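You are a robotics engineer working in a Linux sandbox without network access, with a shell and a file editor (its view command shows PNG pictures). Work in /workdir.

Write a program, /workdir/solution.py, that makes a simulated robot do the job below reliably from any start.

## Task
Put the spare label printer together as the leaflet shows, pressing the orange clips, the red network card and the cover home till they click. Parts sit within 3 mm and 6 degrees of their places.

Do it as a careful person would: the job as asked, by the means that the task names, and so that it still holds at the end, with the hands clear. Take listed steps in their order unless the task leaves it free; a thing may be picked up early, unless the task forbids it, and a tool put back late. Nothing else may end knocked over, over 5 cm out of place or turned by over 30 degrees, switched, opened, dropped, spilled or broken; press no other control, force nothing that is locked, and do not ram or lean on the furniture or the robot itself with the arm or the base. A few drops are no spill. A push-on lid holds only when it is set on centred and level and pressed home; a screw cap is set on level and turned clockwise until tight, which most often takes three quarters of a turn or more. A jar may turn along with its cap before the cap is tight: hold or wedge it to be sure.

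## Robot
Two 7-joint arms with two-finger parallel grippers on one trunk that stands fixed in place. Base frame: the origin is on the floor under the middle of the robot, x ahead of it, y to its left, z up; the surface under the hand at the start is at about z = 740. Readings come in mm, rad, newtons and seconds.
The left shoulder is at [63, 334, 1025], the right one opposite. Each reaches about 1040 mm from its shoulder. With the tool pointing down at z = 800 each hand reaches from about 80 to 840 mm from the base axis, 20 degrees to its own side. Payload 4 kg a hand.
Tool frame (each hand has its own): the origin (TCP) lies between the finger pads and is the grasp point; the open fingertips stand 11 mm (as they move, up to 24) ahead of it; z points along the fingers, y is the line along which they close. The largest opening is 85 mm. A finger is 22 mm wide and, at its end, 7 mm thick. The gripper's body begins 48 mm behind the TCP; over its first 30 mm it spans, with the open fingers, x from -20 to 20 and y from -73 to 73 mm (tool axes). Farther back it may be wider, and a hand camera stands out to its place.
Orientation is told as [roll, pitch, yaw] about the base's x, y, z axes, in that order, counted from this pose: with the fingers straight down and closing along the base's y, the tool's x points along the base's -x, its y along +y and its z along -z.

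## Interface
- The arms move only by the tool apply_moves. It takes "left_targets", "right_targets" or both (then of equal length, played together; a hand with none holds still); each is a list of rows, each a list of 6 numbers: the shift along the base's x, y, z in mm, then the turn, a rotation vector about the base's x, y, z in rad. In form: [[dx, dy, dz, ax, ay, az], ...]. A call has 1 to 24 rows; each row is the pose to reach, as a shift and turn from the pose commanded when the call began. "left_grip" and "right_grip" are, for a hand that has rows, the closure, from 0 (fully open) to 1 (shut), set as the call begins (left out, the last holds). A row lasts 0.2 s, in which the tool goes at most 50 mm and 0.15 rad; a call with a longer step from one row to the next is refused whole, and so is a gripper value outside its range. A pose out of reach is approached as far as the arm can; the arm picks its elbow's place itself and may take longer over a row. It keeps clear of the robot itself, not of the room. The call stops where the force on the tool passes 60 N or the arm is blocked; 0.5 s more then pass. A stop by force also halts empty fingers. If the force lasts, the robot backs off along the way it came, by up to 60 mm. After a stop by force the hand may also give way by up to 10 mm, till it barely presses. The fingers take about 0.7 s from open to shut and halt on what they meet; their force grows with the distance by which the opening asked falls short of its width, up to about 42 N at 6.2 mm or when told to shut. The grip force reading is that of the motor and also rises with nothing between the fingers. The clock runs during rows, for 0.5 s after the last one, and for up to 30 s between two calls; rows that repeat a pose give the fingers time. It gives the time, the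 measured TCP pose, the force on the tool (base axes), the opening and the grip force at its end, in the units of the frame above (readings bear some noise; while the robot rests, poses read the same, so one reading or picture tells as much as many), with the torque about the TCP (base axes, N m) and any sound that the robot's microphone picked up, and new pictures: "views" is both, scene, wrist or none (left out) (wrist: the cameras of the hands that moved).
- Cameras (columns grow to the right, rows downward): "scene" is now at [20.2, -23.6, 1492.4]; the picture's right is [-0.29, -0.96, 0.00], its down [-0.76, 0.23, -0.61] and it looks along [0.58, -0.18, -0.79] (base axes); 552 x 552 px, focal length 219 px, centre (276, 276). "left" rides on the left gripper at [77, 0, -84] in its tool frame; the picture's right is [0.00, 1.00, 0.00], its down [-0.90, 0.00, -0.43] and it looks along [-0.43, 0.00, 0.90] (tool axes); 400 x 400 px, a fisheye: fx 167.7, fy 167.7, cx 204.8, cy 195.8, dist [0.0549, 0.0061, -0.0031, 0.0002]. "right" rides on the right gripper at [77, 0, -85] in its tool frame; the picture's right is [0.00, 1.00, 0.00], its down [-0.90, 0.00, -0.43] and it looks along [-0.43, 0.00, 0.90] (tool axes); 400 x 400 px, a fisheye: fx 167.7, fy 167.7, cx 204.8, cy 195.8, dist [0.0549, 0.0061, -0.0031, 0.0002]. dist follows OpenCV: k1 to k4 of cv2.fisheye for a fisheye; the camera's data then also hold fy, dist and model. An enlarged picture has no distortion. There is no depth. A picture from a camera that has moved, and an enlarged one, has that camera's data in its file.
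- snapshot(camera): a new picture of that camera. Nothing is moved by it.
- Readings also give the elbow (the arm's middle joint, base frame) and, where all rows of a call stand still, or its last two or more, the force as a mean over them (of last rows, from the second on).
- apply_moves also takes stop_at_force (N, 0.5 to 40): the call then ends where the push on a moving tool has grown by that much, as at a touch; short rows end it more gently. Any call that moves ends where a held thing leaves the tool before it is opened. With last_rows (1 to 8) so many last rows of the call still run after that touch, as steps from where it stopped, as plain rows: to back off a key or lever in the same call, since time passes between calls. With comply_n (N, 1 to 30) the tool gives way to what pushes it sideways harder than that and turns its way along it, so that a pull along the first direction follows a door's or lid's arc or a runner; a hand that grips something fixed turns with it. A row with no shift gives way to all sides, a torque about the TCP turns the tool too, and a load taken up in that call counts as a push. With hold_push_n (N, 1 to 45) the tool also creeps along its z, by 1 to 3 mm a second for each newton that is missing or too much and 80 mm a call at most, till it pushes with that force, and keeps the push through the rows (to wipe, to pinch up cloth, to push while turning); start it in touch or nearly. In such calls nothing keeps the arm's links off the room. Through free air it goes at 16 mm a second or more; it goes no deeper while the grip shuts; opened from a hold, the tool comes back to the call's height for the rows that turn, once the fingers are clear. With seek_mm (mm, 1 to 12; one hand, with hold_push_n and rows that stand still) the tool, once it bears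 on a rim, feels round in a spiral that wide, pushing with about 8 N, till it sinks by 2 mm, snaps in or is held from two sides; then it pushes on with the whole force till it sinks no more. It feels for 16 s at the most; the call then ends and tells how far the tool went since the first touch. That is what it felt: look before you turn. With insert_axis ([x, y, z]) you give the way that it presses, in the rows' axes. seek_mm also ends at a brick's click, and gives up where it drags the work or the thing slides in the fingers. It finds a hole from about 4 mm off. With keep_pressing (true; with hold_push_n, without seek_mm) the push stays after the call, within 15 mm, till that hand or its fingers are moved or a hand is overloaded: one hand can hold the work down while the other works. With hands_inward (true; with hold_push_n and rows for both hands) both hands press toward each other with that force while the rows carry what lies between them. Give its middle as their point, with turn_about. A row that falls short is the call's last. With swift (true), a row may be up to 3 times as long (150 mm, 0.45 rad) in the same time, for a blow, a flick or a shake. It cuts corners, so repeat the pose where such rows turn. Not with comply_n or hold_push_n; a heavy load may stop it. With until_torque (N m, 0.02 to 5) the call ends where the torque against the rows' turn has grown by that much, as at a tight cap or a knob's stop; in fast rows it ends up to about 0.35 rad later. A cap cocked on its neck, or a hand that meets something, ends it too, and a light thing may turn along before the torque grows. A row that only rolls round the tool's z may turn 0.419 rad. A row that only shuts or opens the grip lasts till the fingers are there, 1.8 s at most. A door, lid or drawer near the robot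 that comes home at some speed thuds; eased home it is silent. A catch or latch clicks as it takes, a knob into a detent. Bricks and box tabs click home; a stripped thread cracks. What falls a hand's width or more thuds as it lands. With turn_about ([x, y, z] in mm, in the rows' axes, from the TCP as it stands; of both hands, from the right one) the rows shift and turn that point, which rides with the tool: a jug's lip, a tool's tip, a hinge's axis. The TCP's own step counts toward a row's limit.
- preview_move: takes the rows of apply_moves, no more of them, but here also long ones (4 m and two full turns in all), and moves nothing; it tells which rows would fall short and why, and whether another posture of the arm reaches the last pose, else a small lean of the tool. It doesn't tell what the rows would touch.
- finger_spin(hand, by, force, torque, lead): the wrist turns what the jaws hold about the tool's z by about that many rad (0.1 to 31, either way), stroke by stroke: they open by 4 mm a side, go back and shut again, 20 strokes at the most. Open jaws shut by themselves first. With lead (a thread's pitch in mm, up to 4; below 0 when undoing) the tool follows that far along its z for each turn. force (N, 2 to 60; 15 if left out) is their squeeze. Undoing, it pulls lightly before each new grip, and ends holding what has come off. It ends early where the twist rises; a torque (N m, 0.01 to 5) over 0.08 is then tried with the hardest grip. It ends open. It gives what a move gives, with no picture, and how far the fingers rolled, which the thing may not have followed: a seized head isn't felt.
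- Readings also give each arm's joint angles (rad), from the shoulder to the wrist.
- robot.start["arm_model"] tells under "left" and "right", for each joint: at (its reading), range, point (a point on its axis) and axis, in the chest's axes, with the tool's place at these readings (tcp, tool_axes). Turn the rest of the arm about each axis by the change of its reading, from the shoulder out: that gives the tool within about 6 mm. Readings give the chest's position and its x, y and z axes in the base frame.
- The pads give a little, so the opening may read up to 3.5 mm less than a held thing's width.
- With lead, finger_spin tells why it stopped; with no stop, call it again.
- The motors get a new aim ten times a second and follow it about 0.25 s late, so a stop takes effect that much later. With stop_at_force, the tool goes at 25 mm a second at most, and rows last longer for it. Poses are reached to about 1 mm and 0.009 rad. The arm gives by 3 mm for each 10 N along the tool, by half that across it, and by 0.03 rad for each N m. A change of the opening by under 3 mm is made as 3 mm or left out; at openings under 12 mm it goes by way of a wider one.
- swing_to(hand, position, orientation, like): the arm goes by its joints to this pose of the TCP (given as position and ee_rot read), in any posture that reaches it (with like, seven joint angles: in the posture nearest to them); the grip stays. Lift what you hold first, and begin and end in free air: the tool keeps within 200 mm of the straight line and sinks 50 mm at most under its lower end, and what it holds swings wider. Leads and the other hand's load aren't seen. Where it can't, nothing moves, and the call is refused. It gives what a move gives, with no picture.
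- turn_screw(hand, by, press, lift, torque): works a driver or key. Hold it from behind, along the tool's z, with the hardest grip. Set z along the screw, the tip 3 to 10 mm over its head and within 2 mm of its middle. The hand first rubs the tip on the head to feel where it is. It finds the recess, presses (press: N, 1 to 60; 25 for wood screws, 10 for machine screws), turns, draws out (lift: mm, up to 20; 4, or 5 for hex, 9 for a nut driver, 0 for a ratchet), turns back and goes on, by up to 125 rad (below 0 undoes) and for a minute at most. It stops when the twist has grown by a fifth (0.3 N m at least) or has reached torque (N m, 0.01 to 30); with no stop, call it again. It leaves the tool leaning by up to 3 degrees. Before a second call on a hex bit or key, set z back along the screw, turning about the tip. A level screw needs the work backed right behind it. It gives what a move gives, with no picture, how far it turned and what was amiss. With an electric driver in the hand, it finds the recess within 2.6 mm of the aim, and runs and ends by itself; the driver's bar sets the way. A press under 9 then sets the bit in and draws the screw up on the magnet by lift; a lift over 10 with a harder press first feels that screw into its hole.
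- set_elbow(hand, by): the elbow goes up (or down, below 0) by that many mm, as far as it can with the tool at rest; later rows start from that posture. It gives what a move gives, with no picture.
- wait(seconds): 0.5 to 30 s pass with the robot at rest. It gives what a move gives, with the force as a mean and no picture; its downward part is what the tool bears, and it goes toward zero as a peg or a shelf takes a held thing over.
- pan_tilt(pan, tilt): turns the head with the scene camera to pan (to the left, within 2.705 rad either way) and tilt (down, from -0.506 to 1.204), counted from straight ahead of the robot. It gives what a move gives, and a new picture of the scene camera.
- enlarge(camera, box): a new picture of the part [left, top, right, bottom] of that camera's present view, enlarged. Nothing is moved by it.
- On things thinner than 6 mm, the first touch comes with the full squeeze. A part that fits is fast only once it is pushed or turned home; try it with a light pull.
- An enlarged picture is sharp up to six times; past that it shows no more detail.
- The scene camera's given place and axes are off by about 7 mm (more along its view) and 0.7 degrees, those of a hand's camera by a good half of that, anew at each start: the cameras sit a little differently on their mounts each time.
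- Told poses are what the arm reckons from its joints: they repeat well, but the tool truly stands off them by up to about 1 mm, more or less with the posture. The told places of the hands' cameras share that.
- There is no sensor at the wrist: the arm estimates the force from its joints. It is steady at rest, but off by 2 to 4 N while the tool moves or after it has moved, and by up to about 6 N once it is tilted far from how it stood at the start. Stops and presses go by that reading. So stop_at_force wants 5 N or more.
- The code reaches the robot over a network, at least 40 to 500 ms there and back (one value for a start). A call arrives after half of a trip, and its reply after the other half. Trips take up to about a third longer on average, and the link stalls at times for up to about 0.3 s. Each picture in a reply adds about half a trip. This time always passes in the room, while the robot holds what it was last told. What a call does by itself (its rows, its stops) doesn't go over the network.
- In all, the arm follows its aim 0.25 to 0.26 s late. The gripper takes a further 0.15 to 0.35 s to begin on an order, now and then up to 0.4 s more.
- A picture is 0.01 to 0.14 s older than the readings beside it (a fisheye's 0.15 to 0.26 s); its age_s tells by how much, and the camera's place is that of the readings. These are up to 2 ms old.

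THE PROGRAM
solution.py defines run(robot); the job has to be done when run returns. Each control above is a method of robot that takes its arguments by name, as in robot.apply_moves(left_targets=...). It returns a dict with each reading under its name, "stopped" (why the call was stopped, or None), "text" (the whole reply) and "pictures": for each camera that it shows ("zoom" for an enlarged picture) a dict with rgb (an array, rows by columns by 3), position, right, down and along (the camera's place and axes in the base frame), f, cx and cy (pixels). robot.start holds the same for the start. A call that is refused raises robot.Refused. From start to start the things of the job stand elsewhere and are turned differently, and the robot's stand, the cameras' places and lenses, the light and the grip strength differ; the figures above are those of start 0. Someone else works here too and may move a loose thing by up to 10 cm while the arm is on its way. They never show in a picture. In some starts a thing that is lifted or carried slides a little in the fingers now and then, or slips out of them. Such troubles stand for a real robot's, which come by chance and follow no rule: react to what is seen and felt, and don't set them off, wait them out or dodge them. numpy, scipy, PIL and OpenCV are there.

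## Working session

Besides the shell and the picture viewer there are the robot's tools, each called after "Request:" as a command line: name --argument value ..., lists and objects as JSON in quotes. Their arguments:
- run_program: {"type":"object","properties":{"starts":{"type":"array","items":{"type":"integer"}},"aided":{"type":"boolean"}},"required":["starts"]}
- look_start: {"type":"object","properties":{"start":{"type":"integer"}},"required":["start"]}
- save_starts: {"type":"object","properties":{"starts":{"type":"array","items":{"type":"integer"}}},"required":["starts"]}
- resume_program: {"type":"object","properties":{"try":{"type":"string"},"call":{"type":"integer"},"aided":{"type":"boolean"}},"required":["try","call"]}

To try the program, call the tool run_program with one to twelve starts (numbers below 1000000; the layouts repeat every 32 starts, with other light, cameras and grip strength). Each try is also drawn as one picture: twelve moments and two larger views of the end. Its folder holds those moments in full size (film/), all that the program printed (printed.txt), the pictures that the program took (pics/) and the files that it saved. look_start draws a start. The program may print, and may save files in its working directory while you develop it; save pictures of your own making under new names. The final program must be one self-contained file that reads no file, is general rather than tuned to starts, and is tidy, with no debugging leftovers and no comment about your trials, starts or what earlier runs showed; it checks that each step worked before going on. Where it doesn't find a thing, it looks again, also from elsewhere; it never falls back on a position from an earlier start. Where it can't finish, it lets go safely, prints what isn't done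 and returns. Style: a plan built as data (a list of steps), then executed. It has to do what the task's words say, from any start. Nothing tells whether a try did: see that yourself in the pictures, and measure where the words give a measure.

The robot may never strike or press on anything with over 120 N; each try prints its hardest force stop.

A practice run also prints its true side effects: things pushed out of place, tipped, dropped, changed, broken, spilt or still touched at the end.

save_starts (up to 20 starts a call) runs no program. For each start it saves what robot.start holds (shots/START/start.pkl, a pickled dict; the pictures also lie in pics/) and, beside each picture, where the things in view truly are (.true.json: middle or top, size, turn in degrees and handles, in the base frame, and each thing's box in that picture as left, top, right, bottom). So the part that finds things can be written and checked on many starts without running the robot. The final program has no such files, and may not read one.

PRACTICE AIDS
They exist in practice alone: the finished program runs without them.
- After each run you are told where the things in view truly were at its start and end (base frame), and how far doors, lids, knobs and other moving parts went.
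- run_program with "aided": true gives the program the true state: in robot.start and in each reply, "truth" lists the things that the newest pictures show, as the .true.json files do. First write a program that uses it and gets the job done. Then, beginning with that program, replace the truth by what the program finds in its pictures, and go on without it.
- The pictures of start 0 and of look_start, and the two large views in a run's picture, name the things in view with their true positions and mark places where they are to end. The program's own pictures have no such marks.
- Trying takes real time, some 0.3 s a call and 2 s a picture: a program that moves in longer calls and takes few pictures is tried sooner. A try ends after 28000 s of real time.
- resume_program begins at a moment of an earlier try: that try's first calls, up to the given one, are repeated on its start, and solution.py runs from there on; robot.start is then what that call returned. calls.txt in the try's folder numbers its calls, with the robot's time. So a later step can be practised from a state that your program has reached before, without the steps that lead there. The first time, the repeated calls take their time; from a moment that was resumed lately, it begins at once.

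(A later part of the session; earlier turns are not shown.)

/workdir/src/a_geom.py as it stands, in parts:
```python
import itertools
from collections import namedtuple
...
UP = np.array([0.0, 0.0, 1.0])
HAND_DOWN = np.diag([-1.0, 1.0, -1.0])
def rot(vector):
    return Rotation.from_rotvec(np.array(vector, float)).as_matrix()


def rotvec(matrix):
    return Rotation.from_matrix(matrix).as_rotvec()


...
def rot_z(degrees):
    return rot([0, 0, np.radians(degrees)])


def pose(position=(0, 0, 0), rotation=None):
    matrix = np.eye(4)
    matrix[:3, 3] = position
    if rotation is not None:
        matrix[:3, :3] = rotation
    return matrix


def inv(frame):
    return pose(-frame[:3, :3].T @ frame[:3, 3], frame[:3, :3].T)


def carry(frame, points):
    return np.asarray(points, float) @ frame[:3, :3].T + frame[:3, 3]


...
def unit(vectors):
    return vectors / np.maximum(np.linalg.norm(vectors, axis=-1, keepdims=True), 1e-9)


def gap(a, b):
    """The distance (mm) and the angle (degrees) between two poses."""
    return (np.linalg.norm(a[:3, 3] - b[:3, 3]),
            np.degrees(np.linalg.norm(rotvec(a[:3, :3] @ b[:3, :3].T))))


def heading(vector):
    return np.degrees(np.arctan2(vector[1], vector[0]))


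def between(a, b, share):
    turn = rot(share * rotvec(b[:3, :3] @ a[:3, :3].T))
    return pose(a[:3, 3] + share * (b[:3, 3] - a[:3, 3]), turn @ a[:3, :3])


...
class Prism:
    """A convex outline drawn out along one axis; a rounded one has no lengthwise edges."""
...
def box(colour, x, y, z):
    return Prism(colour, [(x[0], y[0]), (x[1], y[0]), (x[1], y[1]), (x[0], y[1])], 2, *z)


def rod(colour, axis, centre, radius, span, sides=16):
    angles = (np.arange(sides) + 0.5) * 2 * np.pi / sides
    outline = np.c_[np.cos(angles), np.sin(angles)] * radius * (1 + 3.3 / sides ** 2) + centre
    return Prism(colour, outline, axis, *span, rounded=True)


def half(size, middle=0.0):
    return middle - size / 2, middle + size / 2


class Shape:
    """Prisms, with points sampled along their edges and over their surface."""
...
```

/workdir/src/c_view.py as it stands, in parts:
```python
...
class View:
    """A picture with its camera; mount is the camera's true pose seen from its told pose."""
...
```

View /tmp/m.png

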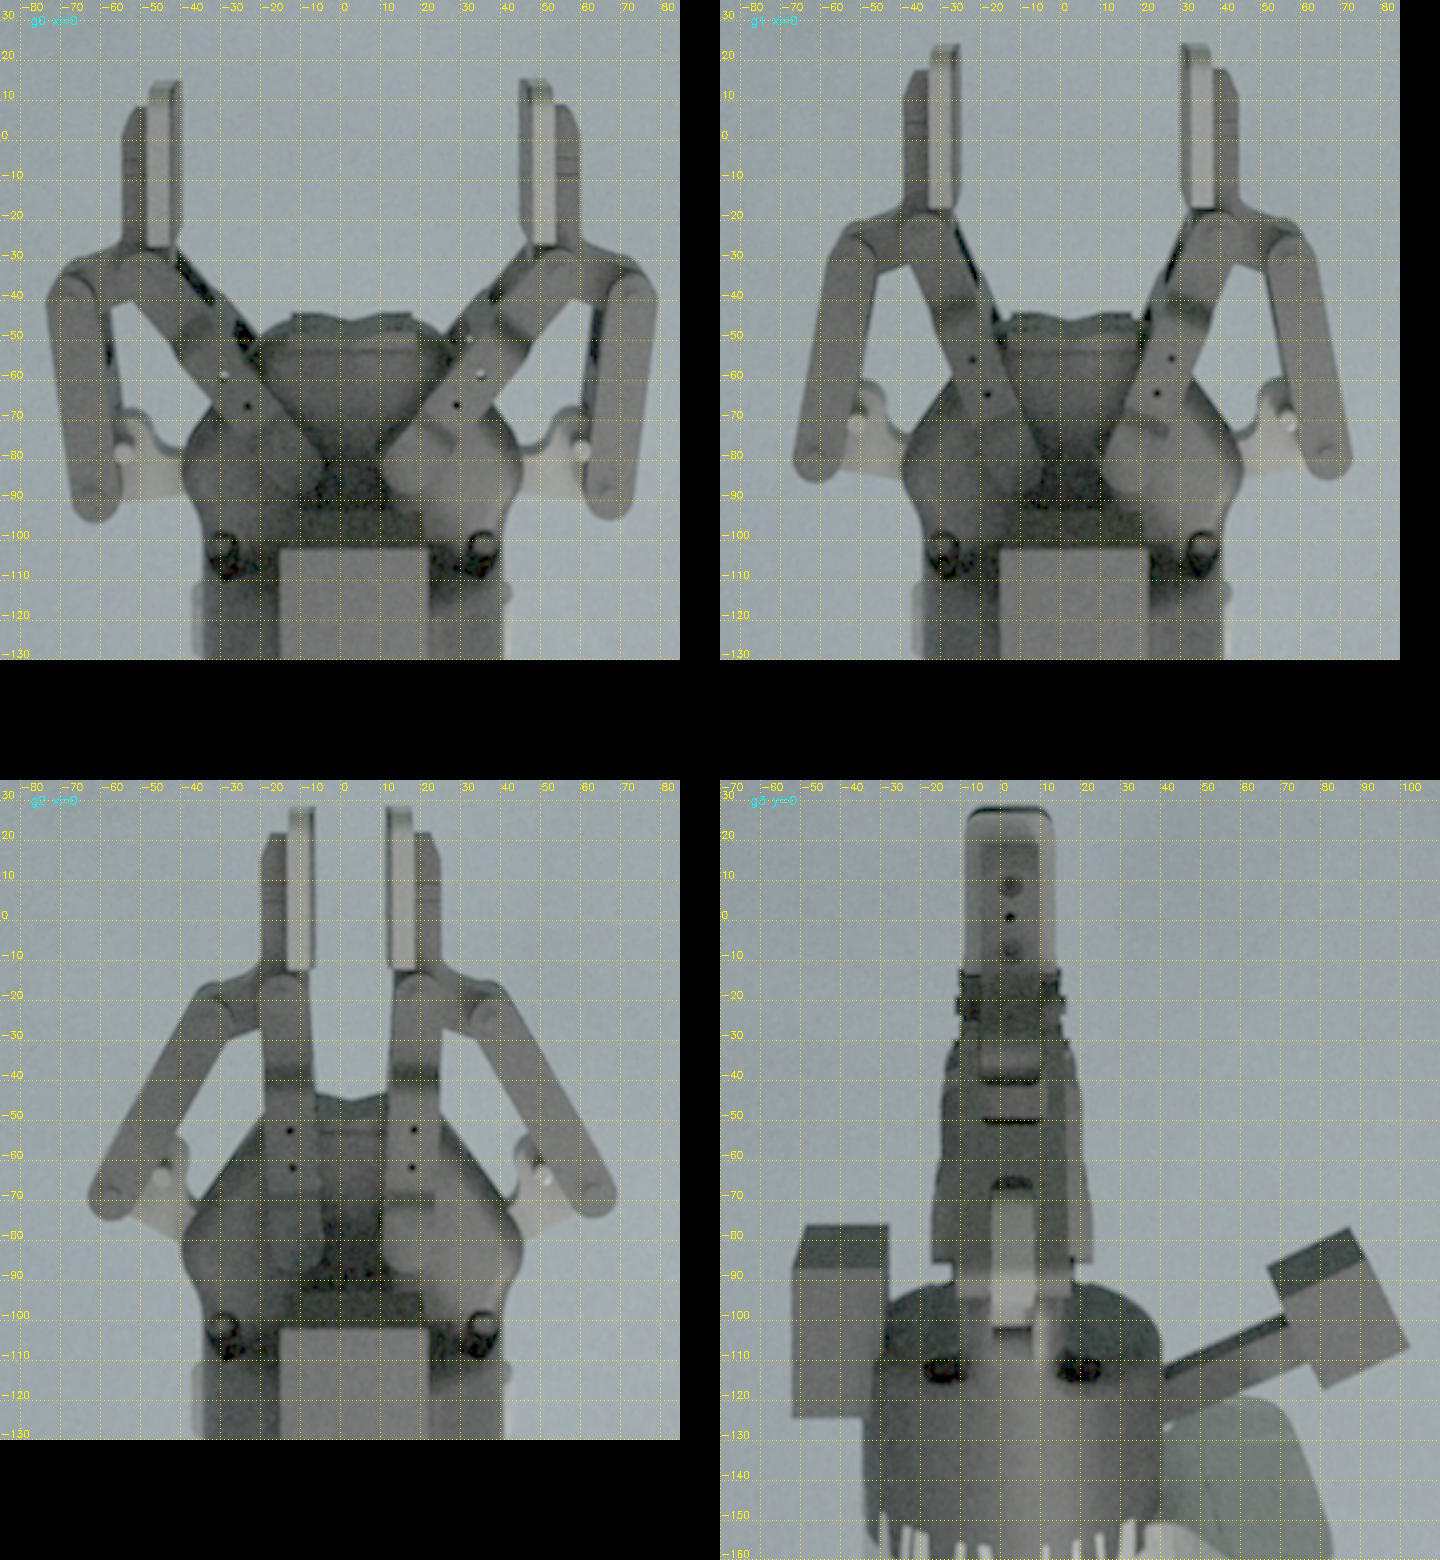

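```bash
cd /workdir; cat > src/b_shapes.py <<'EOF'
# ---------------------------------------------------------------------------
# The things of the job. Printer axes: x to its right, y to its rear, z up.
# Each part is drawn the way it sits in the printer.
# ---------------------------------------------------------------------------
PRINT = 0.05


def mirrored(span, side):
    return tuple(sorted((side * span[0], side * span[1])))


def pocket(x, y, top, wall=3.0):
    z, inner = (10, top), (x[0] + wall, x[1] - wall)
    return [box("dark", (x[0], inner[0]), y, z), box("dark", (inner[1], x[1]), y, z),
            box("dark", inner, (y[0], y[0] + wall), z), box("dark", inner, (y[1] - wall, y[1]), z)]


def base_prisms():
    prisms = [box("grey", half(168), half(208), (1.6, 10)),
              box("grey", half(152), (96, 104), (10, 41)),
              box("grey", half(160), (96, 99.7), (41, 48.4)),
              box("grey", half(72), (-104, -97.8), (10, 21.2)),
              rod("green", 2, (65.1, -92.2), 7.3, (40, 42.5), 20),
              rod("yellow", 0, (-37.6, 29.5), 7, (-65.6, -60.5)),
              box("dark", (-76, -65.6), (-42.7, -30.2), (10, 35)),
              *pocket(half(19.2, -62), half(43.2, 50), 27.2),
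              *pocket(half(25.3, 62), half(57.3, 50), 33.2)]
    for side in (-1, 1):
        fork = half(13.9, 46 * side)
        prisms += [box("grey", mirrored((76, 84), side), (-79.3, 104), (10, 41)),
                   box("grey", mirrored((76, 80), side), (-75.5, 96), (41, 48.4)),
                   box("grey", mirrored((44.8, 84), side), (-104, -79.3), (10, 40)),
                   box("grey", mirrored((36, 44.8), side), (-104, -97.6), (10, 27.2)),
                   box("grey", mirrored((36, 44.8), side), (-86.3, -79.3), (10, 27.2)),
                   box("dark", fork, (-65, -57.55), (10, 42.3)),
                   box("dark", fork, (-57.55, -50.7), (10, 26.5)),
                   box("dark", fork, (-50.7, -43.2), (10, 42.3)),
                   rod("dark", 2, (33 * side, -20), 5.8, (10, 38), 12),
                   rod("steel", 2, (33 * side, -20), 2.45, (38, 52), 8),
                   rod("dark", 0, (50 + 22 * side, 23.8), 4.8, half(49.6), 12),
                   *pocket(half(23.2, 36.5 * side), half(67.3, 50), 18.2)]
    return prisms


BASE = Shape(base_prisms(), 3.0, 6.0)
BOARD = Shape([box("wood", half(160), half(250), (0, 8))]
              + [box("wood", half(45), half(4, y), (8, 12)) for y in (-110.5, -91.5)]
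              + [box("wood", half(60), half(5, y), (8, 12)) for y in (57, 93)], 5.0, 8.0)
LEAFLET = Shape([Prism("grey", [(0, 0), (100, 265), (193, 0)], 0, -210, 210)], 8.0, 14.0)
ROLLER = Shape([rod("dark", 0, (0, 0), 7.9, half(71.2)), rod("grey", 0, (0, 0), 8.7, (-65.2, -60.1)),
                rod("steel", 0, (0, 0), 2.95, (-60.1, -35.6), 10), rod("steel", 0, (0, 0), 2.95, (35.6, 59.5), 10)],
               1.5, 2.5)
CLIP = Shape([box("orange", half(19.9), half(28.7), (0, 16.5))], 1.0, 2.5)
HEAD = Shape([box("steel", half(82), (9.4, 25), (0, 5.8)), box("steel", half(60), (-25, 9.4), (0, 5.8)),
              box("green", half(43.8), half(15.8, 5), (5.8, 21.4)),
              box("pine", half(56), (-22, -10.1), (5.8, 5.8 + PRINT))]
             + [rod("bore", 2, (x, 17.05), 3.1, (-PRINT, 5.8 + PRINT), 12) for x in (-33.1, 33.1)], 1.5, 3.0)
BAR = Shape([box("dark", half(87.8), half(9.8), (0, 23)), box("steel", half(87.8), half(9.8), (23, 26.8))], 1.5, 3.0)
ROLL = Shape([rod("paper", 0, (0, 0), 29, half(52), 32), rod("bore", 0, (0, 0), 13.4, half(52 + 2 * PRINT))], 2.0, 4.0)
GUIDE = Shape([box("blue", (-8, 8), half(60), (0, 12)),
               Prism("blue", [(-30, 12), (30, 12), (30, 42), (18, 54), (-18, 54), (-30, 42)], 0, -8, -2)], 1.5, 3.0)
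CARD = Shape([box("red", half(12), half(36), (0, 51.7)), box("yellow", half(12 + 2 * PRINT), half(28), (0.8, 8.8))],
             1.2, 2.5)
BATTERY = Shape([box(colour, half(18), half(50), z) for colour, z in
                 (("dark", (0, 39.8)), ("yellow", (39.8, 50)), ("dark", (50, 55.2)))], 1.5, 3.0)
COVER = Shape([box("teal", half(168), half(183), (0, 45)), box("teal", half(53.8), half(15.6), (45, 62))]
              + [box("pane", half(100.2), half(45, y), (45, 45 + PRINT)) for y in (-50.3, 50.3)], 3.0, 7.0)


def fingertip(opening):
    """How far the fingertips stand ahead of the TCP."""
    return 11 + 0.94 * (np.sqrt(57.15 ** 2 - (opening / 2 - 4.9) ** 2) - 43.04)


def link(a, b, width, depth):
    a, b = np.array(a, float), np.array(b, float)
    along = unit(b - a) * width / 2
    side = along[::-1] * [1, -1]
    return Prism("hand", [a - along + side, b + along + side, b + along - side, a - along - side], 0, *half(depth))


HAND_BODY = [Prism("hand", [(-20, -47), (20, -47), (43, -80), (38, -97), (-38, -97), (-43, -80)], 0, -19, 19),
             rod("hand", 2, (0, 0), 39, (-150, -95), 10), rod("hand", 2, (0, 0), 47, (-340, -150), 10),
             box("hand", (-55, -30), half(34), (-126, -84)), box("hand", (40, 84), half(92), (-180, -126))]
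HAND_CAMERA = box("hand", (40, 101), half(28), (-126, -81))


@functools.lru_cache(maxsize=None)
def hand_shape(opening, with_camera=True):
    inner, tip = opening / 2, fingertip(opening)
    prisms = HAND_BODY + [HAND_CAMERA] * with_camera
    for side in (-1, 1):
        flip = np.array([side, 1])
        back = [(inner + 7.5, tip - 6), (inner + 11, tip - 6), (inner + 13.7, tip - 13),
                (inner + 13.7, tip - 40), (inner + 7.5, tip - 40)]
        knuckle = [(inner + 1, tip - 37.5), (inner + 14, tip - 37.5), (inner + 33, tip - 45),
                   (inner + 33, tip - 56), (inner + 1, tip - 52)]
        prisms += [box("pad", half(22), mirrored((inner, inner + 7.5), side), (tip - 37.5, tip)),
                   Prism("finger", back * flip, 0, *half(15)), Prism("finger", knuckle * flip, 0, *half(28)),
                   link(flip * (inner + 26, tip - 52), flip * (63, -70 - opening / 4), 14, 15),
                   link(flip * (inner + 7.5, tip - 46), flip * (13, -85), 13, 38)]
    return Shape(prisms, 4.0, 7.0)


EOF
sed -i 's/^import itertools/import functools\nimport itertools/' src/a_geom.py
cat > src/d_arm.py <<'EOF'
# ---------------------------------------------------------------------------
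# One arm with its gripper and camera
# ---------------------------------------------------------------------------
FULL_OPENING = 85.0
ROW_MM, ROW_RAD = 45.0, 0.14


class Trouble(Exception):
    """A step went wrong; the message says what was seen or felt."""


class Arm:
    def __init__(self, robot, side):
        self.robot, self.side = robot, side
        self.reading = robot.start
        self.sounds = ""
        self.mount = np.eye(4)
        self.wide_picture = robot.start["pictures"][side]
        self.camera_on_tool = inv(self.tool) @ View(self.wide_picture).told
        model = robot.start["arm_model"][side]
        points = np.array(model["point"] + [model["tcp"]]) + robot.start["chest position"]
        self.shoulder = np.r_[points[0, :2], points[1, 2]]
        self.lengths = np.linalg.norm(np.diff(points[[1, 3, 5, 7]], axis=0), axis=1)
        self.limits = np.array(model["range"])
        self.signs, turned = np.zeros(7), np.eye(3)
        for joint, (axis, angle) in enumerate(zip(np.array(model["axis"]), model["at"])):
            self.signs[joint] = np.sign((turned.T @ axis)[1 if joint % 2 else 2])
            turned = rot(axis * angle) @ turned
        self.tool_at_zero = turned.T @ self.tool[:3, :3]

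    # -- readings ----------------------------------------------------------
    @property
    def tool(self):
        turn = Rotation.from_euler("xyz", self.reading[self.side + "_ee_rot"]).as_matrix()
        return pose(self.reading[self.side + "_position"], turn @ HAND_DOWN)

    @property
    def opening(self):
        return self.reading[self.side + "_opening"]

    @property
    def force(self):
        return np.array(self.reading.get(self.side + "_mean force", self.reading[self.side + "_wrist_force"]))

    def call(self, control, **arguments):
        self.reading = getattr(self.robot, control)(**arguments)
        return self.reading["stopped"]

    # -- reach ---------------------------------------------------------------
    def posture(self, tools):
        """Joint angles, elbow up, for an array of tool poses; NaN where the wrist is too far."""
        upper, fore, hand = self.lengths
        wrist = tools[:, :3, 3] - hand * tools[:, :3, 2] - self.shoulder
        span = np.linalg.norm(wrist, axis=1)
        with np.errstate(invalid="ignore"):
            elbow = np.arccos((span ** 2 - upper ** 2 - fore ** 2) / (2 * upper * fore))
        swing = np.arctan2(wrist[:, 1], wrist[:, 0])
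        lean = np.arccos(wrist[:, 2] / span) - np.arctan2(fore * np.sin(elbow), upper + fore * np.cos(elbow))
        forearm = Rotation.from_euler("ZY", np.c_[swing, np.nan_to_num(lean + elbow)]).as_matrix()
        rest = forearm.transpose(0, 2, 1) @ tools[:, :3, :3] @ self.tool_at_zero.T
        return self.signs * np.c_[swing, lean, 0 * swing, elbow, np.arctan2(rest[:, 1, 2], rest[:, 0, 2]),
                                  np.arccos(np.clip(rest[:, 2, 2], -1, 1)), np.arctan2(rest[:, 2, 1], -rest[:, 2, 0])]

    def ease(self, tools):
        """How far (rad) the joints stay inside their comfortable range; negative out of reach."""
        joints = self.posture(np.reshape(tools, (-1, 4, 4)))
        room = np.minimum(joints - self.limits[:, 0], self.limits[:, 1] - joints) - [1, 0.2, 0, 0.15, 1.2, 0.1, 0.25]
        room[:, 5] = np.minimum(room[:, 5], np.abs(joints[:, 5]) - 0.15)
        return np.nan_to_num(room.min(1), nan=-1.0)

    def polar(self, tool):
        """A pose as bearing, radius and height about the shoulder, the hand's lean, and its spin."""
        offset = tool[:3, 3] - self.shoulder
        bearing = heading(offset)
        local = rot_z(-bearing) @ tool[:3, :3]
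        axis = np.cross(-UP, local[:, 2])
        lean = unit(axis) * np.arctan2(np.linalg.norm(axis), -local[2, 2])
        spin = heading(rot(-lean) @ local[:, 0])
        joint = np.degrees(self.posture(tool[None])[0, 6] * self.signs[6])
        if abs(spin + joint) > 180:
            spin -= 360 * np.sign(spin + joint)
        return np.r_[bearing, np.hypot(*offset[:2]), tool[2, 3], lean[:2], spin]

    def from_polar(self, numbers):
        bearing, radius, height, lean_x, lean_y, spin = numbers
        turn = rot_z(bearing) @ rot([lean_x, lean_y, 0]) @ rot_z(spin + 180) @ HAND_DOWN
        return pose(rot_z(bearing) @ [radius, 0, height] + self.shoulder * [1, 1, 0], turn)

    def arc(self, start, end):
        """Poses from start to end round the shoulder, the wrist turning the way that its stops allow."""
        a, b = self.polar(start), self.polar(end)
        length = np.abs(b - a) @ [0.2, 0.02, 0.02, 7, 7, 0.13]
        return [self.from_polar(a + (b - a) * share) for share in np.linspace(0, 1, int(length) + 3)[1:]]

    # -- moves -----------------------------------------------------------------
    def follow(self, path, step=ROW_MM, turn=ROW_RAD, rest=1, **options):
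        """Move the tool through the poses; gives the reason if it was stopped."""
        poses = [self.tool]
        for target in path:
            start = poses[-1]
            distance, angle = gap(start, target)
            count = max(1, int(np.ceil(max(distance / step, np.radians(angle) / turn))))
            poses += [between(start, target, (i + 1) / count) for i in range(count)]
        poses += [poses[-1]] * rest
        for first in range(0, len(poses) - 1, 24):
            origin = poses[first]
            rows = [np.r_[p[:3, 3] - origin[:3, 3], rotvec(p[:3, :3] @ origin[:3, :3].T)].tolist()
                    for p in poses[first + 1:first + 25]]
            stopped = self.call("apply_moves", **{self.side + "_targets": rows}, **options)
            if stopped:
                return stopped
        return None

    def swing(self, tool):
        angles = Rotation.from_matrix(tool[:3, :3] @ HAND_DOWN).as_euler("xyz")
        return self.call("swing_to", hand=self.side, position=tool[:3, 3].tolist(), orientation=angles.tolist(),
                         like=self.posture(tool[None])[0].tolist())

    def set_fingers(self, opening):
        closure = float(np.clip(1 - opening / FULL_OPENING, 0, 1))
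        return self.call("apply_moves", **{self.side + "_targets": [[0.0] * 6], self.side + "_grip": closure})

    # -- camera ----------------------------------------------------------------
    def view_from(self, picture):
        view = View(picture, self.mount)
        view.tool = self.tool
        view.screens = [(hand_shape(round(self.opening), False), self.tool)]
        return view

    def wide(self):
        return self.view_from(self.robot.snapshot(camera=self.side)["pictures"][self.side])

    def enlarge(self, frame_box):
        return self.view_from(self.robot.enlarge(camera=self.side, box=list(map(float, frame_box)))["pictures"]["zoom"])

    def pixels_of(self, points, tool=None):
        """Where points fall in the camera's wide picture, with the tool here or at the given pose."""
        camera = (self.tool if tool is None else tool) @ self.camera_on_tool @ self.mount
        return View(self.wide_picture).pixels(carry(inv(camera), points))

    def close_up(self, points, margin=6):
        """An enlarged picture that holds the points."""
        pixels = self.pixels_of(points)
        low = np.clip(pixels.min(0) - margin, 55, 310)
        high = np.clip(pixels.max(0) + margin, low + 30, 350)
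        return self.enlarge([*low, *high])


EOF
cat > dev/log.py <<'EOF'


import json as _json
from PIL import Image as _Image
def _save(view,name):
    _Image.fromarray(view.rgb).save(name+'.png')
    d=dict(position=view.told[:3,3].tolist(),right=view.told[:3,0].tolist(),down=view.told[:3,1].tolist(),along=view.told[:3,2].tolist(),f=view.focal,cx=view.centre[0]+.5,cy=view.centre[1]+.5,tool=view.tool.tolist(),mount=view.mount.tolist())
    if view.bend is not None: d.update(model='fisheye',dist=list(view.bend))
    _json.dump(d,open(name+'.json','w'))
EOF
cat > dev/e6.py <<'EOF'
def run(robot):
    L,R=Arm(robot,'left'),Arm(robot,'right')
    truth={}
    def note(r):
        t=r.get('truth'); t=t['things'] if isinstance(t,dict) else t
        for x in t or []: truth[(x['name'],tuple(x['centre']))]=x
    note(robot.start)
    print(R.signs,L.signs,R.lengths,R.shoulder,np.round(R.tool_at_zero,2))
    print(L.swing(L.from_polar([10,380,1050,0,0,0])),L.reading['t'])
    k=0
    poses=[(b,443,1035,0,0,0) for b in(-40,-13,14,41)]+[(b,586,1010,0,-0.44,0) for b in(41,14,-13,-40)]
    for i,p in enumerate(poses):
        T=R.from_polar(p)
        s=R.swing(T) if i==0 else R.follow(R.arc(R.tool,T))
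        print(s,R.reading['t'],np.round(gap(R.tool,T),2),R.reading['right_joint angles'],np.round(R.posture(T[None])[0],2))
        for j,b in enumerate(((85,75,215,215),(195,75,325,215))): _save(R.enlarge(b),f's{i}{j}')
        if i in(0,3,4):
            for j,b in enumerate(((100,210,170,280),(240,210,310,280))): _save(R.enlarge(b),f'f{i}{j}')
        if i in (1,5): 
            r=robot.snapshot(camera='right'); note(r); _save(R.view_from(r['pictures']['right']),f'w{i}')
    b=next(x for x in truth.values() if x['name']=='spare printer base'); c=np.array(b['centre']); 
    B=pose([c[0],c[1],740],rot_z(b['yaw']))
    for i,spin in enumerate((-135,-45,45,135)):
        p=R.polar(pose([c[0],c[1],900],HAND_DOWN)); p[5]=spin; T=R.from_polar(p); T=T@pose([-20,0,0])
        s=R.follow(R.arc(R.tool,T)); print(s,R.reading['t'],np.round(gap(R.tool,T),2),R.reading['right_joint angles'],np.round(R.posture(T[None])[0],2))
        _save(R.close_up(carry(B,BASE.corners),0),f'b{i}')
    r=robot.snapshot(camera='scene'); note(r)
    _json.dump(list(truth.values()),open('truth.json','w'))
EOF
cat > dev/mk.sh <<'EOF'
#!/bin/bash
cd /workdir; cat src/*.py "$@" > solution.py; python3 -c "import ast;ast.parse(open('/workdir/solution.py').read())"
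EOF
chmod +x dev/mk.sh; dev/mk.sh dev/log.py dev/e6.py; time python3 -c "
exec(open('/workdir/dev/tools.py').read())
for n in 'BASE BOARD LEAFLET ROLLER CLIP HEAD BAR ROLL GUIDE CARD BATTERY COVER'.split(): s=globals()[n]; print(n,len(s.edge_points),len(s.skin))
t=time.time();s=hand_shape(20);print(len(s.edge_points),len(s.skin),time.time()-t)"
```

```text
BASE 3773 4440
BOARD 536 1426
LEAFLET 344 1878
ROLLER 1288 809
CLIP 260 442
HEAD 810 1096
BAR 600 750
ROLL 1120 738
GUIDE 416 984
CARD 452 924
BATTERY 688 1032
COVER 1028 1888
1891 3043 0.052382469177246094
real	0m1.186s
user	0m0.985s
sys	0m0.174s
```

Request:
run_program --starts '[0,3]' --aided true

```text
start 0: the program ran to its end; ended at 70 s after 43 calls; force stops 0; side effects: none; picture: runs/011_start0/film.png
truly, at the start (base frame, mm): spare printer base middle [616.0, -301.0, 767.0], turned -89.0 degrees; platen roller middle [529.0, -85.0, 757.0], turned -5.0 degrees; print head middle [811.0, 19.0, 751.0], turned 132.0 degrees; peel bar middle [398.0, -81.0, 754.0], turned 47.0 degrees; narrow label roll middle [703.0, -102.0, 777.0], turned -5.0 degrees; roll guide middle [661.0, 36.0, 767.0], turned -111.0 degrees; roll guide middle [685.0, 171.0, 767.0], turned -169.0 degrees; battery pack middle [392.0, -430.0, 768.0], turned 36.0 degrees; bearing clip middle [391.0, -300.0, 748.0], turned -101.0 degrees; bearing clip middle [667.0, -425.0, 748.0], turned -133.0 degrees; network card middle [537.0, 105.0, 746.0], turned 92.0 degrees; spare printer cover middle [687.0, -580.0, 771.0], turned 175.0 degrees; thumb nut middle [515.0, 178.0, 748.0], turned 90.0 degrees; thumb nut middle [573.0, 178.0, 748.0], turned 90.0 degrees; thumb nut middle [515.0, 238.0, 748.0],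 turned 90.0 degrees; thumb nut middle [573.0, 238.0, 748.0], turned 90.0 degrees
truly, at the end (base frame, mm): spare printer base middle [616.0, -301.0, 767.0], turned -89.0 degrees; platen roller middle [529.0, -85.0, 757.0], turned -5.0 degrees; print head middle [811.0, 19.0, 751.0], turned 132.0 degrees; peel bar middle [398.0, -81.0, 754.0], turned 47.0 degrees; narrow label roll middle [703.0, -102.0, 777.0], turned -5.0 degrees; roll guide middle [661.0, 36.0, 767.0], turned -111.0 degrees; roll guide middle [685.0, 171.0, 767.0], turned -169.0 degrees; battery pack middle [392.0, -430.0, 768.0], turned 36.0 degrees; bearing clip middle [391.0, -300.0, 748.0], turned -101.0 degrees; bearing clip middle [667.0, -425.0, 748.0], turned -133.0 degrees; network card middle [537.0, 105.0, 746.0], turned 92.0 degrees; spare printer cover middle [687.0, -580.0, 771.0], turned 175.0 degrees; parts board middle [629.0, -96.0, 746.0], turned -95.0 degrees; leaflet middle [907.0, -301.0, 873.0], turned -91.0 degrees; thumb nut middle [515.0, 238.0, 748.0], turned 90.0 degrees; guide rail middle [640.0, 355.0, 756.0], turned 0.0 degrees
[ 1.  1. -1.  1. -1.  1. -1.] [-1.  1.  1.  1.  1.  1.  1.] [420.8127731  314.3654084  309.50021002] [  60.2 -329.8 1024.8] [[-1. -0.  0.]
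 [ 0. -1.  0.]
 [ 0.  0.  1.]]
None 7.7
None 15.7 [0.71 0.23] [-0.712, 0.337, -0.016, 1.484, 0.003, 1.321, 0.0] [-0.7   0.34  0.    1.49  0.    1.32 -0.  ]
None 20.4 [0.92 0.4 ] [-0.36, 0.346, -0.19, 1.48, 0.07, 1.326, -0.068] [-0.23  0.34  0.    1.49  0.    1.32 -0.  ]
None 24.4 [0.65 0.15] [-0.007, 0.361, -0.36, 1.473, 0.129, 1.332, -0.119] [ 0.24  0.34 -0.    1.49  0.    1.32 -0.  ]
None 27.9 [0.45 0.31] [0.354, 0.384, -0.524, 1.471, 0.192, 1.337, -0.169] [ 0.72  0.34 -0.    1.49  0.    1.32 -0.  ]
None 32.8 [1.   0.22] [0.398, 0.447, -0.466, 1.559, 0.325, 0.757, -0.257] [ 0.72  0.4  -0.    1.57  0.    0.73 -0.  ]
None 37.5 [0.27 0.25] [0.005, 0.429, -0.349, 1.559, 0.248, 0.745, -0.197] [ 0.24  0.4  -0.    1.57  0.    0.73 -0.  ]
None 41.8 [1.11 0.29] [-0.367, 0.412, -0.197, 1.564, 0.127, 0.733, -0.096] [-0.23  0.4   0.    1.57  0.    0.73 -0.  ]
None 45.5 [0.81 0.11] [-0.744, 0.405, -0.063, 1.564, 0.042, 0.733, -0.031] [-0.7   0.4   0.    1.57  0.    0.73 -0.  ]
None 55.2 [0.5  0.21] [0.232, 0.747, 0.304, 1.25, -0.22, 1.18, -2.225] [ 0.08  0.74 -0.    1.25  0.    1.16 -2.38]
None 59.7 [0.84 0.29] [0.016, 0.682, -0.101, 1.365, 0.066, 1.103, -0.859] [ 0.08  0.68 -0.    1.37  0.    1.1  -0.81]
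None 64.1 [0.46 0.45] [-0.253, 0.737, -0.506, 1.358, 0.361, 1.138, 0.55] [ 0.03  0.68 -0.    1.37 -0.    1.1   0.81]
None 68.4 [1.17 0.4 ] [-0.365, 0.888, -0.838, 1.229, 0.642, 1.285, 1.953] [ 0.03  0.74 -0.    1.25 -0.    1.16  2.38]

start 3: the program ran to its end; ended at 56 s after 43 calls; force stops 0; side effects: none; picture: runs/011_start3/film.png
truly, at the start (base frame, mm): spare printer base middle [639.0, -377.0, 767.0], turned -92.0 degrees; platen roller middle [561.0, -84.0, 757.0], turned -22.0 degrees; print head middle [713.0, -42.0, 757.0], turned -115.0 degrees; peel bar middle [466.0, -337.0, 754.0], turned -27.0 degrees; narrow label roll middle [723.0, -152.0, 777.0], turned -22.0 degrees; roll guide middle [661.0, 112.0, 767.0], turned -111.0 degrees; roll guide middle [414.0, 11.0, 767.0], turned 12.0 degrees; battery pack middle [599.0, -701.0, 768.0], turned -166.0 degrees; bearing clip middle [530.0, -679.0, 748.0], turned 47.0 degrees; bearing clip middle [535.0, -531.0, 748.0], turned -108.0 degrees; network card middle [547.0, 66.0, 746.0], turned 118.0 degrees; spare printer cover middle [692.0, -565.0, 771.0], turned -91.0 degrees; thumb nut middle [515.0, 128.0, 748.0], turned 90.0 degrees; parts board middle [653.0, -124.0, 746.0], turned -112.0 degrees; thumb nut middle [573.0, 128.0, 748.0], turned 90.0 degrees; thumb nut middle [515.0, 188.0, 748.0], turned 90.0 degrees
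truly, at the end (base frame, mm): spare printer base middle [639.0, -377.0, 767.0], turned -92.0 degrees; platen roller middle [561.0, -84.0, 757.0], turned -22.0 degrees; print head middle [713.0, -42.0, 757.0], turned -115.0 degrees; peel bar middle [466.0, -337.0, 754.0], turned -27.0 degrees; narrow label roll middle [723.0, -152.0, 777.0], turned -22.0 degrees; roll guide middle [661.0, 112.0, 767.0], turned -111.0 degrees; roll guide middle [414.0, 11.0, 767.0], turned 12.0 degrees; battery pack middle [599.0, -701.0, 768.0], turned -166.0 degrees; bearing clip middle [530.0, -679.0, 748.0], turned 47.0 degrees; bearing clip middle [535.0, -531.0, 748.0], turned -108.0 degrees; network card middle [547.0, 66.0, 746.0], turned 118.0 degrees; spare printer cover middle [692.0, -565.0, 771.0], turned -91.0 degrees; leaflet middle [915.0, -387.0, 873.0], turned -90.0 degrees; parts board middle [653.0, -124.0, 746.0], turned -112.0 degrees; guide rail middle [640.0, 305.0, 756.0], turned 0.0 degrees; thumb nut middle [515.0, 188.0, 748.0], turned 90.0 degrees
[ 1.  1. -1.  1. -1.  1. -1.] [-1.  1.  1.  1.  1.  1.  1.] [420.79530653 314.43748186 309.50021002] [  59.9 -330.  1024.8] [[-1.  0. -0.]
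 [-0. -1.  0.]
 [-0.  0.  1.]]
None 7.7
None 15.5 [0.65 0.28] [-0.674, 0.332, 0.037, 1.489, -0.012, 1.319, 0.009] [-0.7   0.33  0.    1.49  0.    1.32  0.  ]
None 18.6 [0.38 0.26] [-0.328, 0.342, -0.143, 1.48, 0.054, 1.323, -0.044] [-0.23  0.33  0.    1.49  0.    1.32  0.  ]
None 21.4 [0.41 0.32] [-0.009, 0.365, -0.36, 1.47, 0.127, 1.335, -0.117] [ 0.24  0.33 -0.    1.49  0.    1.32  0.  ]
None 24.0 [0.52 0.35] [0.358, 0.382, -0.524, 1.475, 0.197, 1.333, -0.175] [ 0.72  0.33 -0.    1.49  0.    1.32  0.  ]
None 27.2 [0.44 0.2 ] [0.398, 0.447, -0.468, 1.555, 0.323, 0.761, -0.251] [ 0.72  0.4  -0.    1.57  0.    0.73  0.  ]
None 30.3 [0.81 0.25] [0.002, 0.431, -0.351, 1.557, 0.236, 0.747, -0.182] [ 0.24  0.4  -0.    1.57  0.    0.73  0.  ]
None 33.0 [0.62 0.27] [-0.358, 0.408, -0.185, 1.569, 0.127, 0.73, -0.103] [-0.23  0.4   0.    1.57  0.    0.73  0.  ]
None 35.8 [0.26 0.16] [-0.749, 0.403, -0.068, 1.569, 0.044, 0.73, -0.033] [-0.7   0.4   0.    1.57  0.    0.73  0.  ]
None 44.0 [0.47 0.32] [0.094, 0.803, 0.326, 1.143, -0.251, 1.232, -2.213] [-0.06  0.8   0.    1.13 -0.    1.21 -2.38]
None 47.8 [0.74 0.2 ] [-0.077, 0.73, -0.035, 1.264, 0.026, 1.148, -0.826] [-0.06  0.73  0.    1.26 -0.    1.15 -0.81]
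None 51.6 [0.65 0.24] [-0.325, 0.777, -0.429, 1.25, 0.323, 1.183, 0.585] [-0.11  0.73  0.    1.26  0.    1.15  0.81]
None 55.4 [0.32 0.13] [-0.442, 0.927, -0.784, 1.11, 0.618, 1.328, 2.007] [-0.1   0.8   0.    1.13  0.    1.21  2.38]
```

```bash
cd /workdir && ls && ls src dev runs && wc -l src/*.py dev/*.py && cat dev/mk.sh
```

```text
dev
pics
runs
shots
solution.py
src
start0
dev:
base.pkl
base2.pkl
basefit.py
common.py
e1.py
e2.py
e3.py
e4.py
e5.py
e6.py
log.py
mk.sh
mont.py
partfit.py
tools.py

runs:
002_start1
003_start1
004_start1
005_start11
006_start11
007_start14
008_start12
009_start10
010_start10
011_start0
011_start3

src:
a_geom.py
b_shapes.py
c_view.py
d_arm.py
  197 src/a_geom.py
  104 src/b_shapes.py
  185 src/c_view.py
  148 src/d_arm.py
   36 dev/basefit.py
   56 dev/common.py
   14 dev/e1.py
   34 dev/e2.py
   21 dev/e3.py
   26 dev/e4.py
   32 dev/e5.py
   28 dev/e6.py
    9 dev/log.py
   15 dev/mont.py
   41 dev/partfit.py
  103 dev/tools.py
 1049 total
#!/bin/bash
cd /workdir; cat src/*.py "$@" > solution.py; python3 -c "import ast;ast.parse(open('/workdir/solution.py').read())"
```

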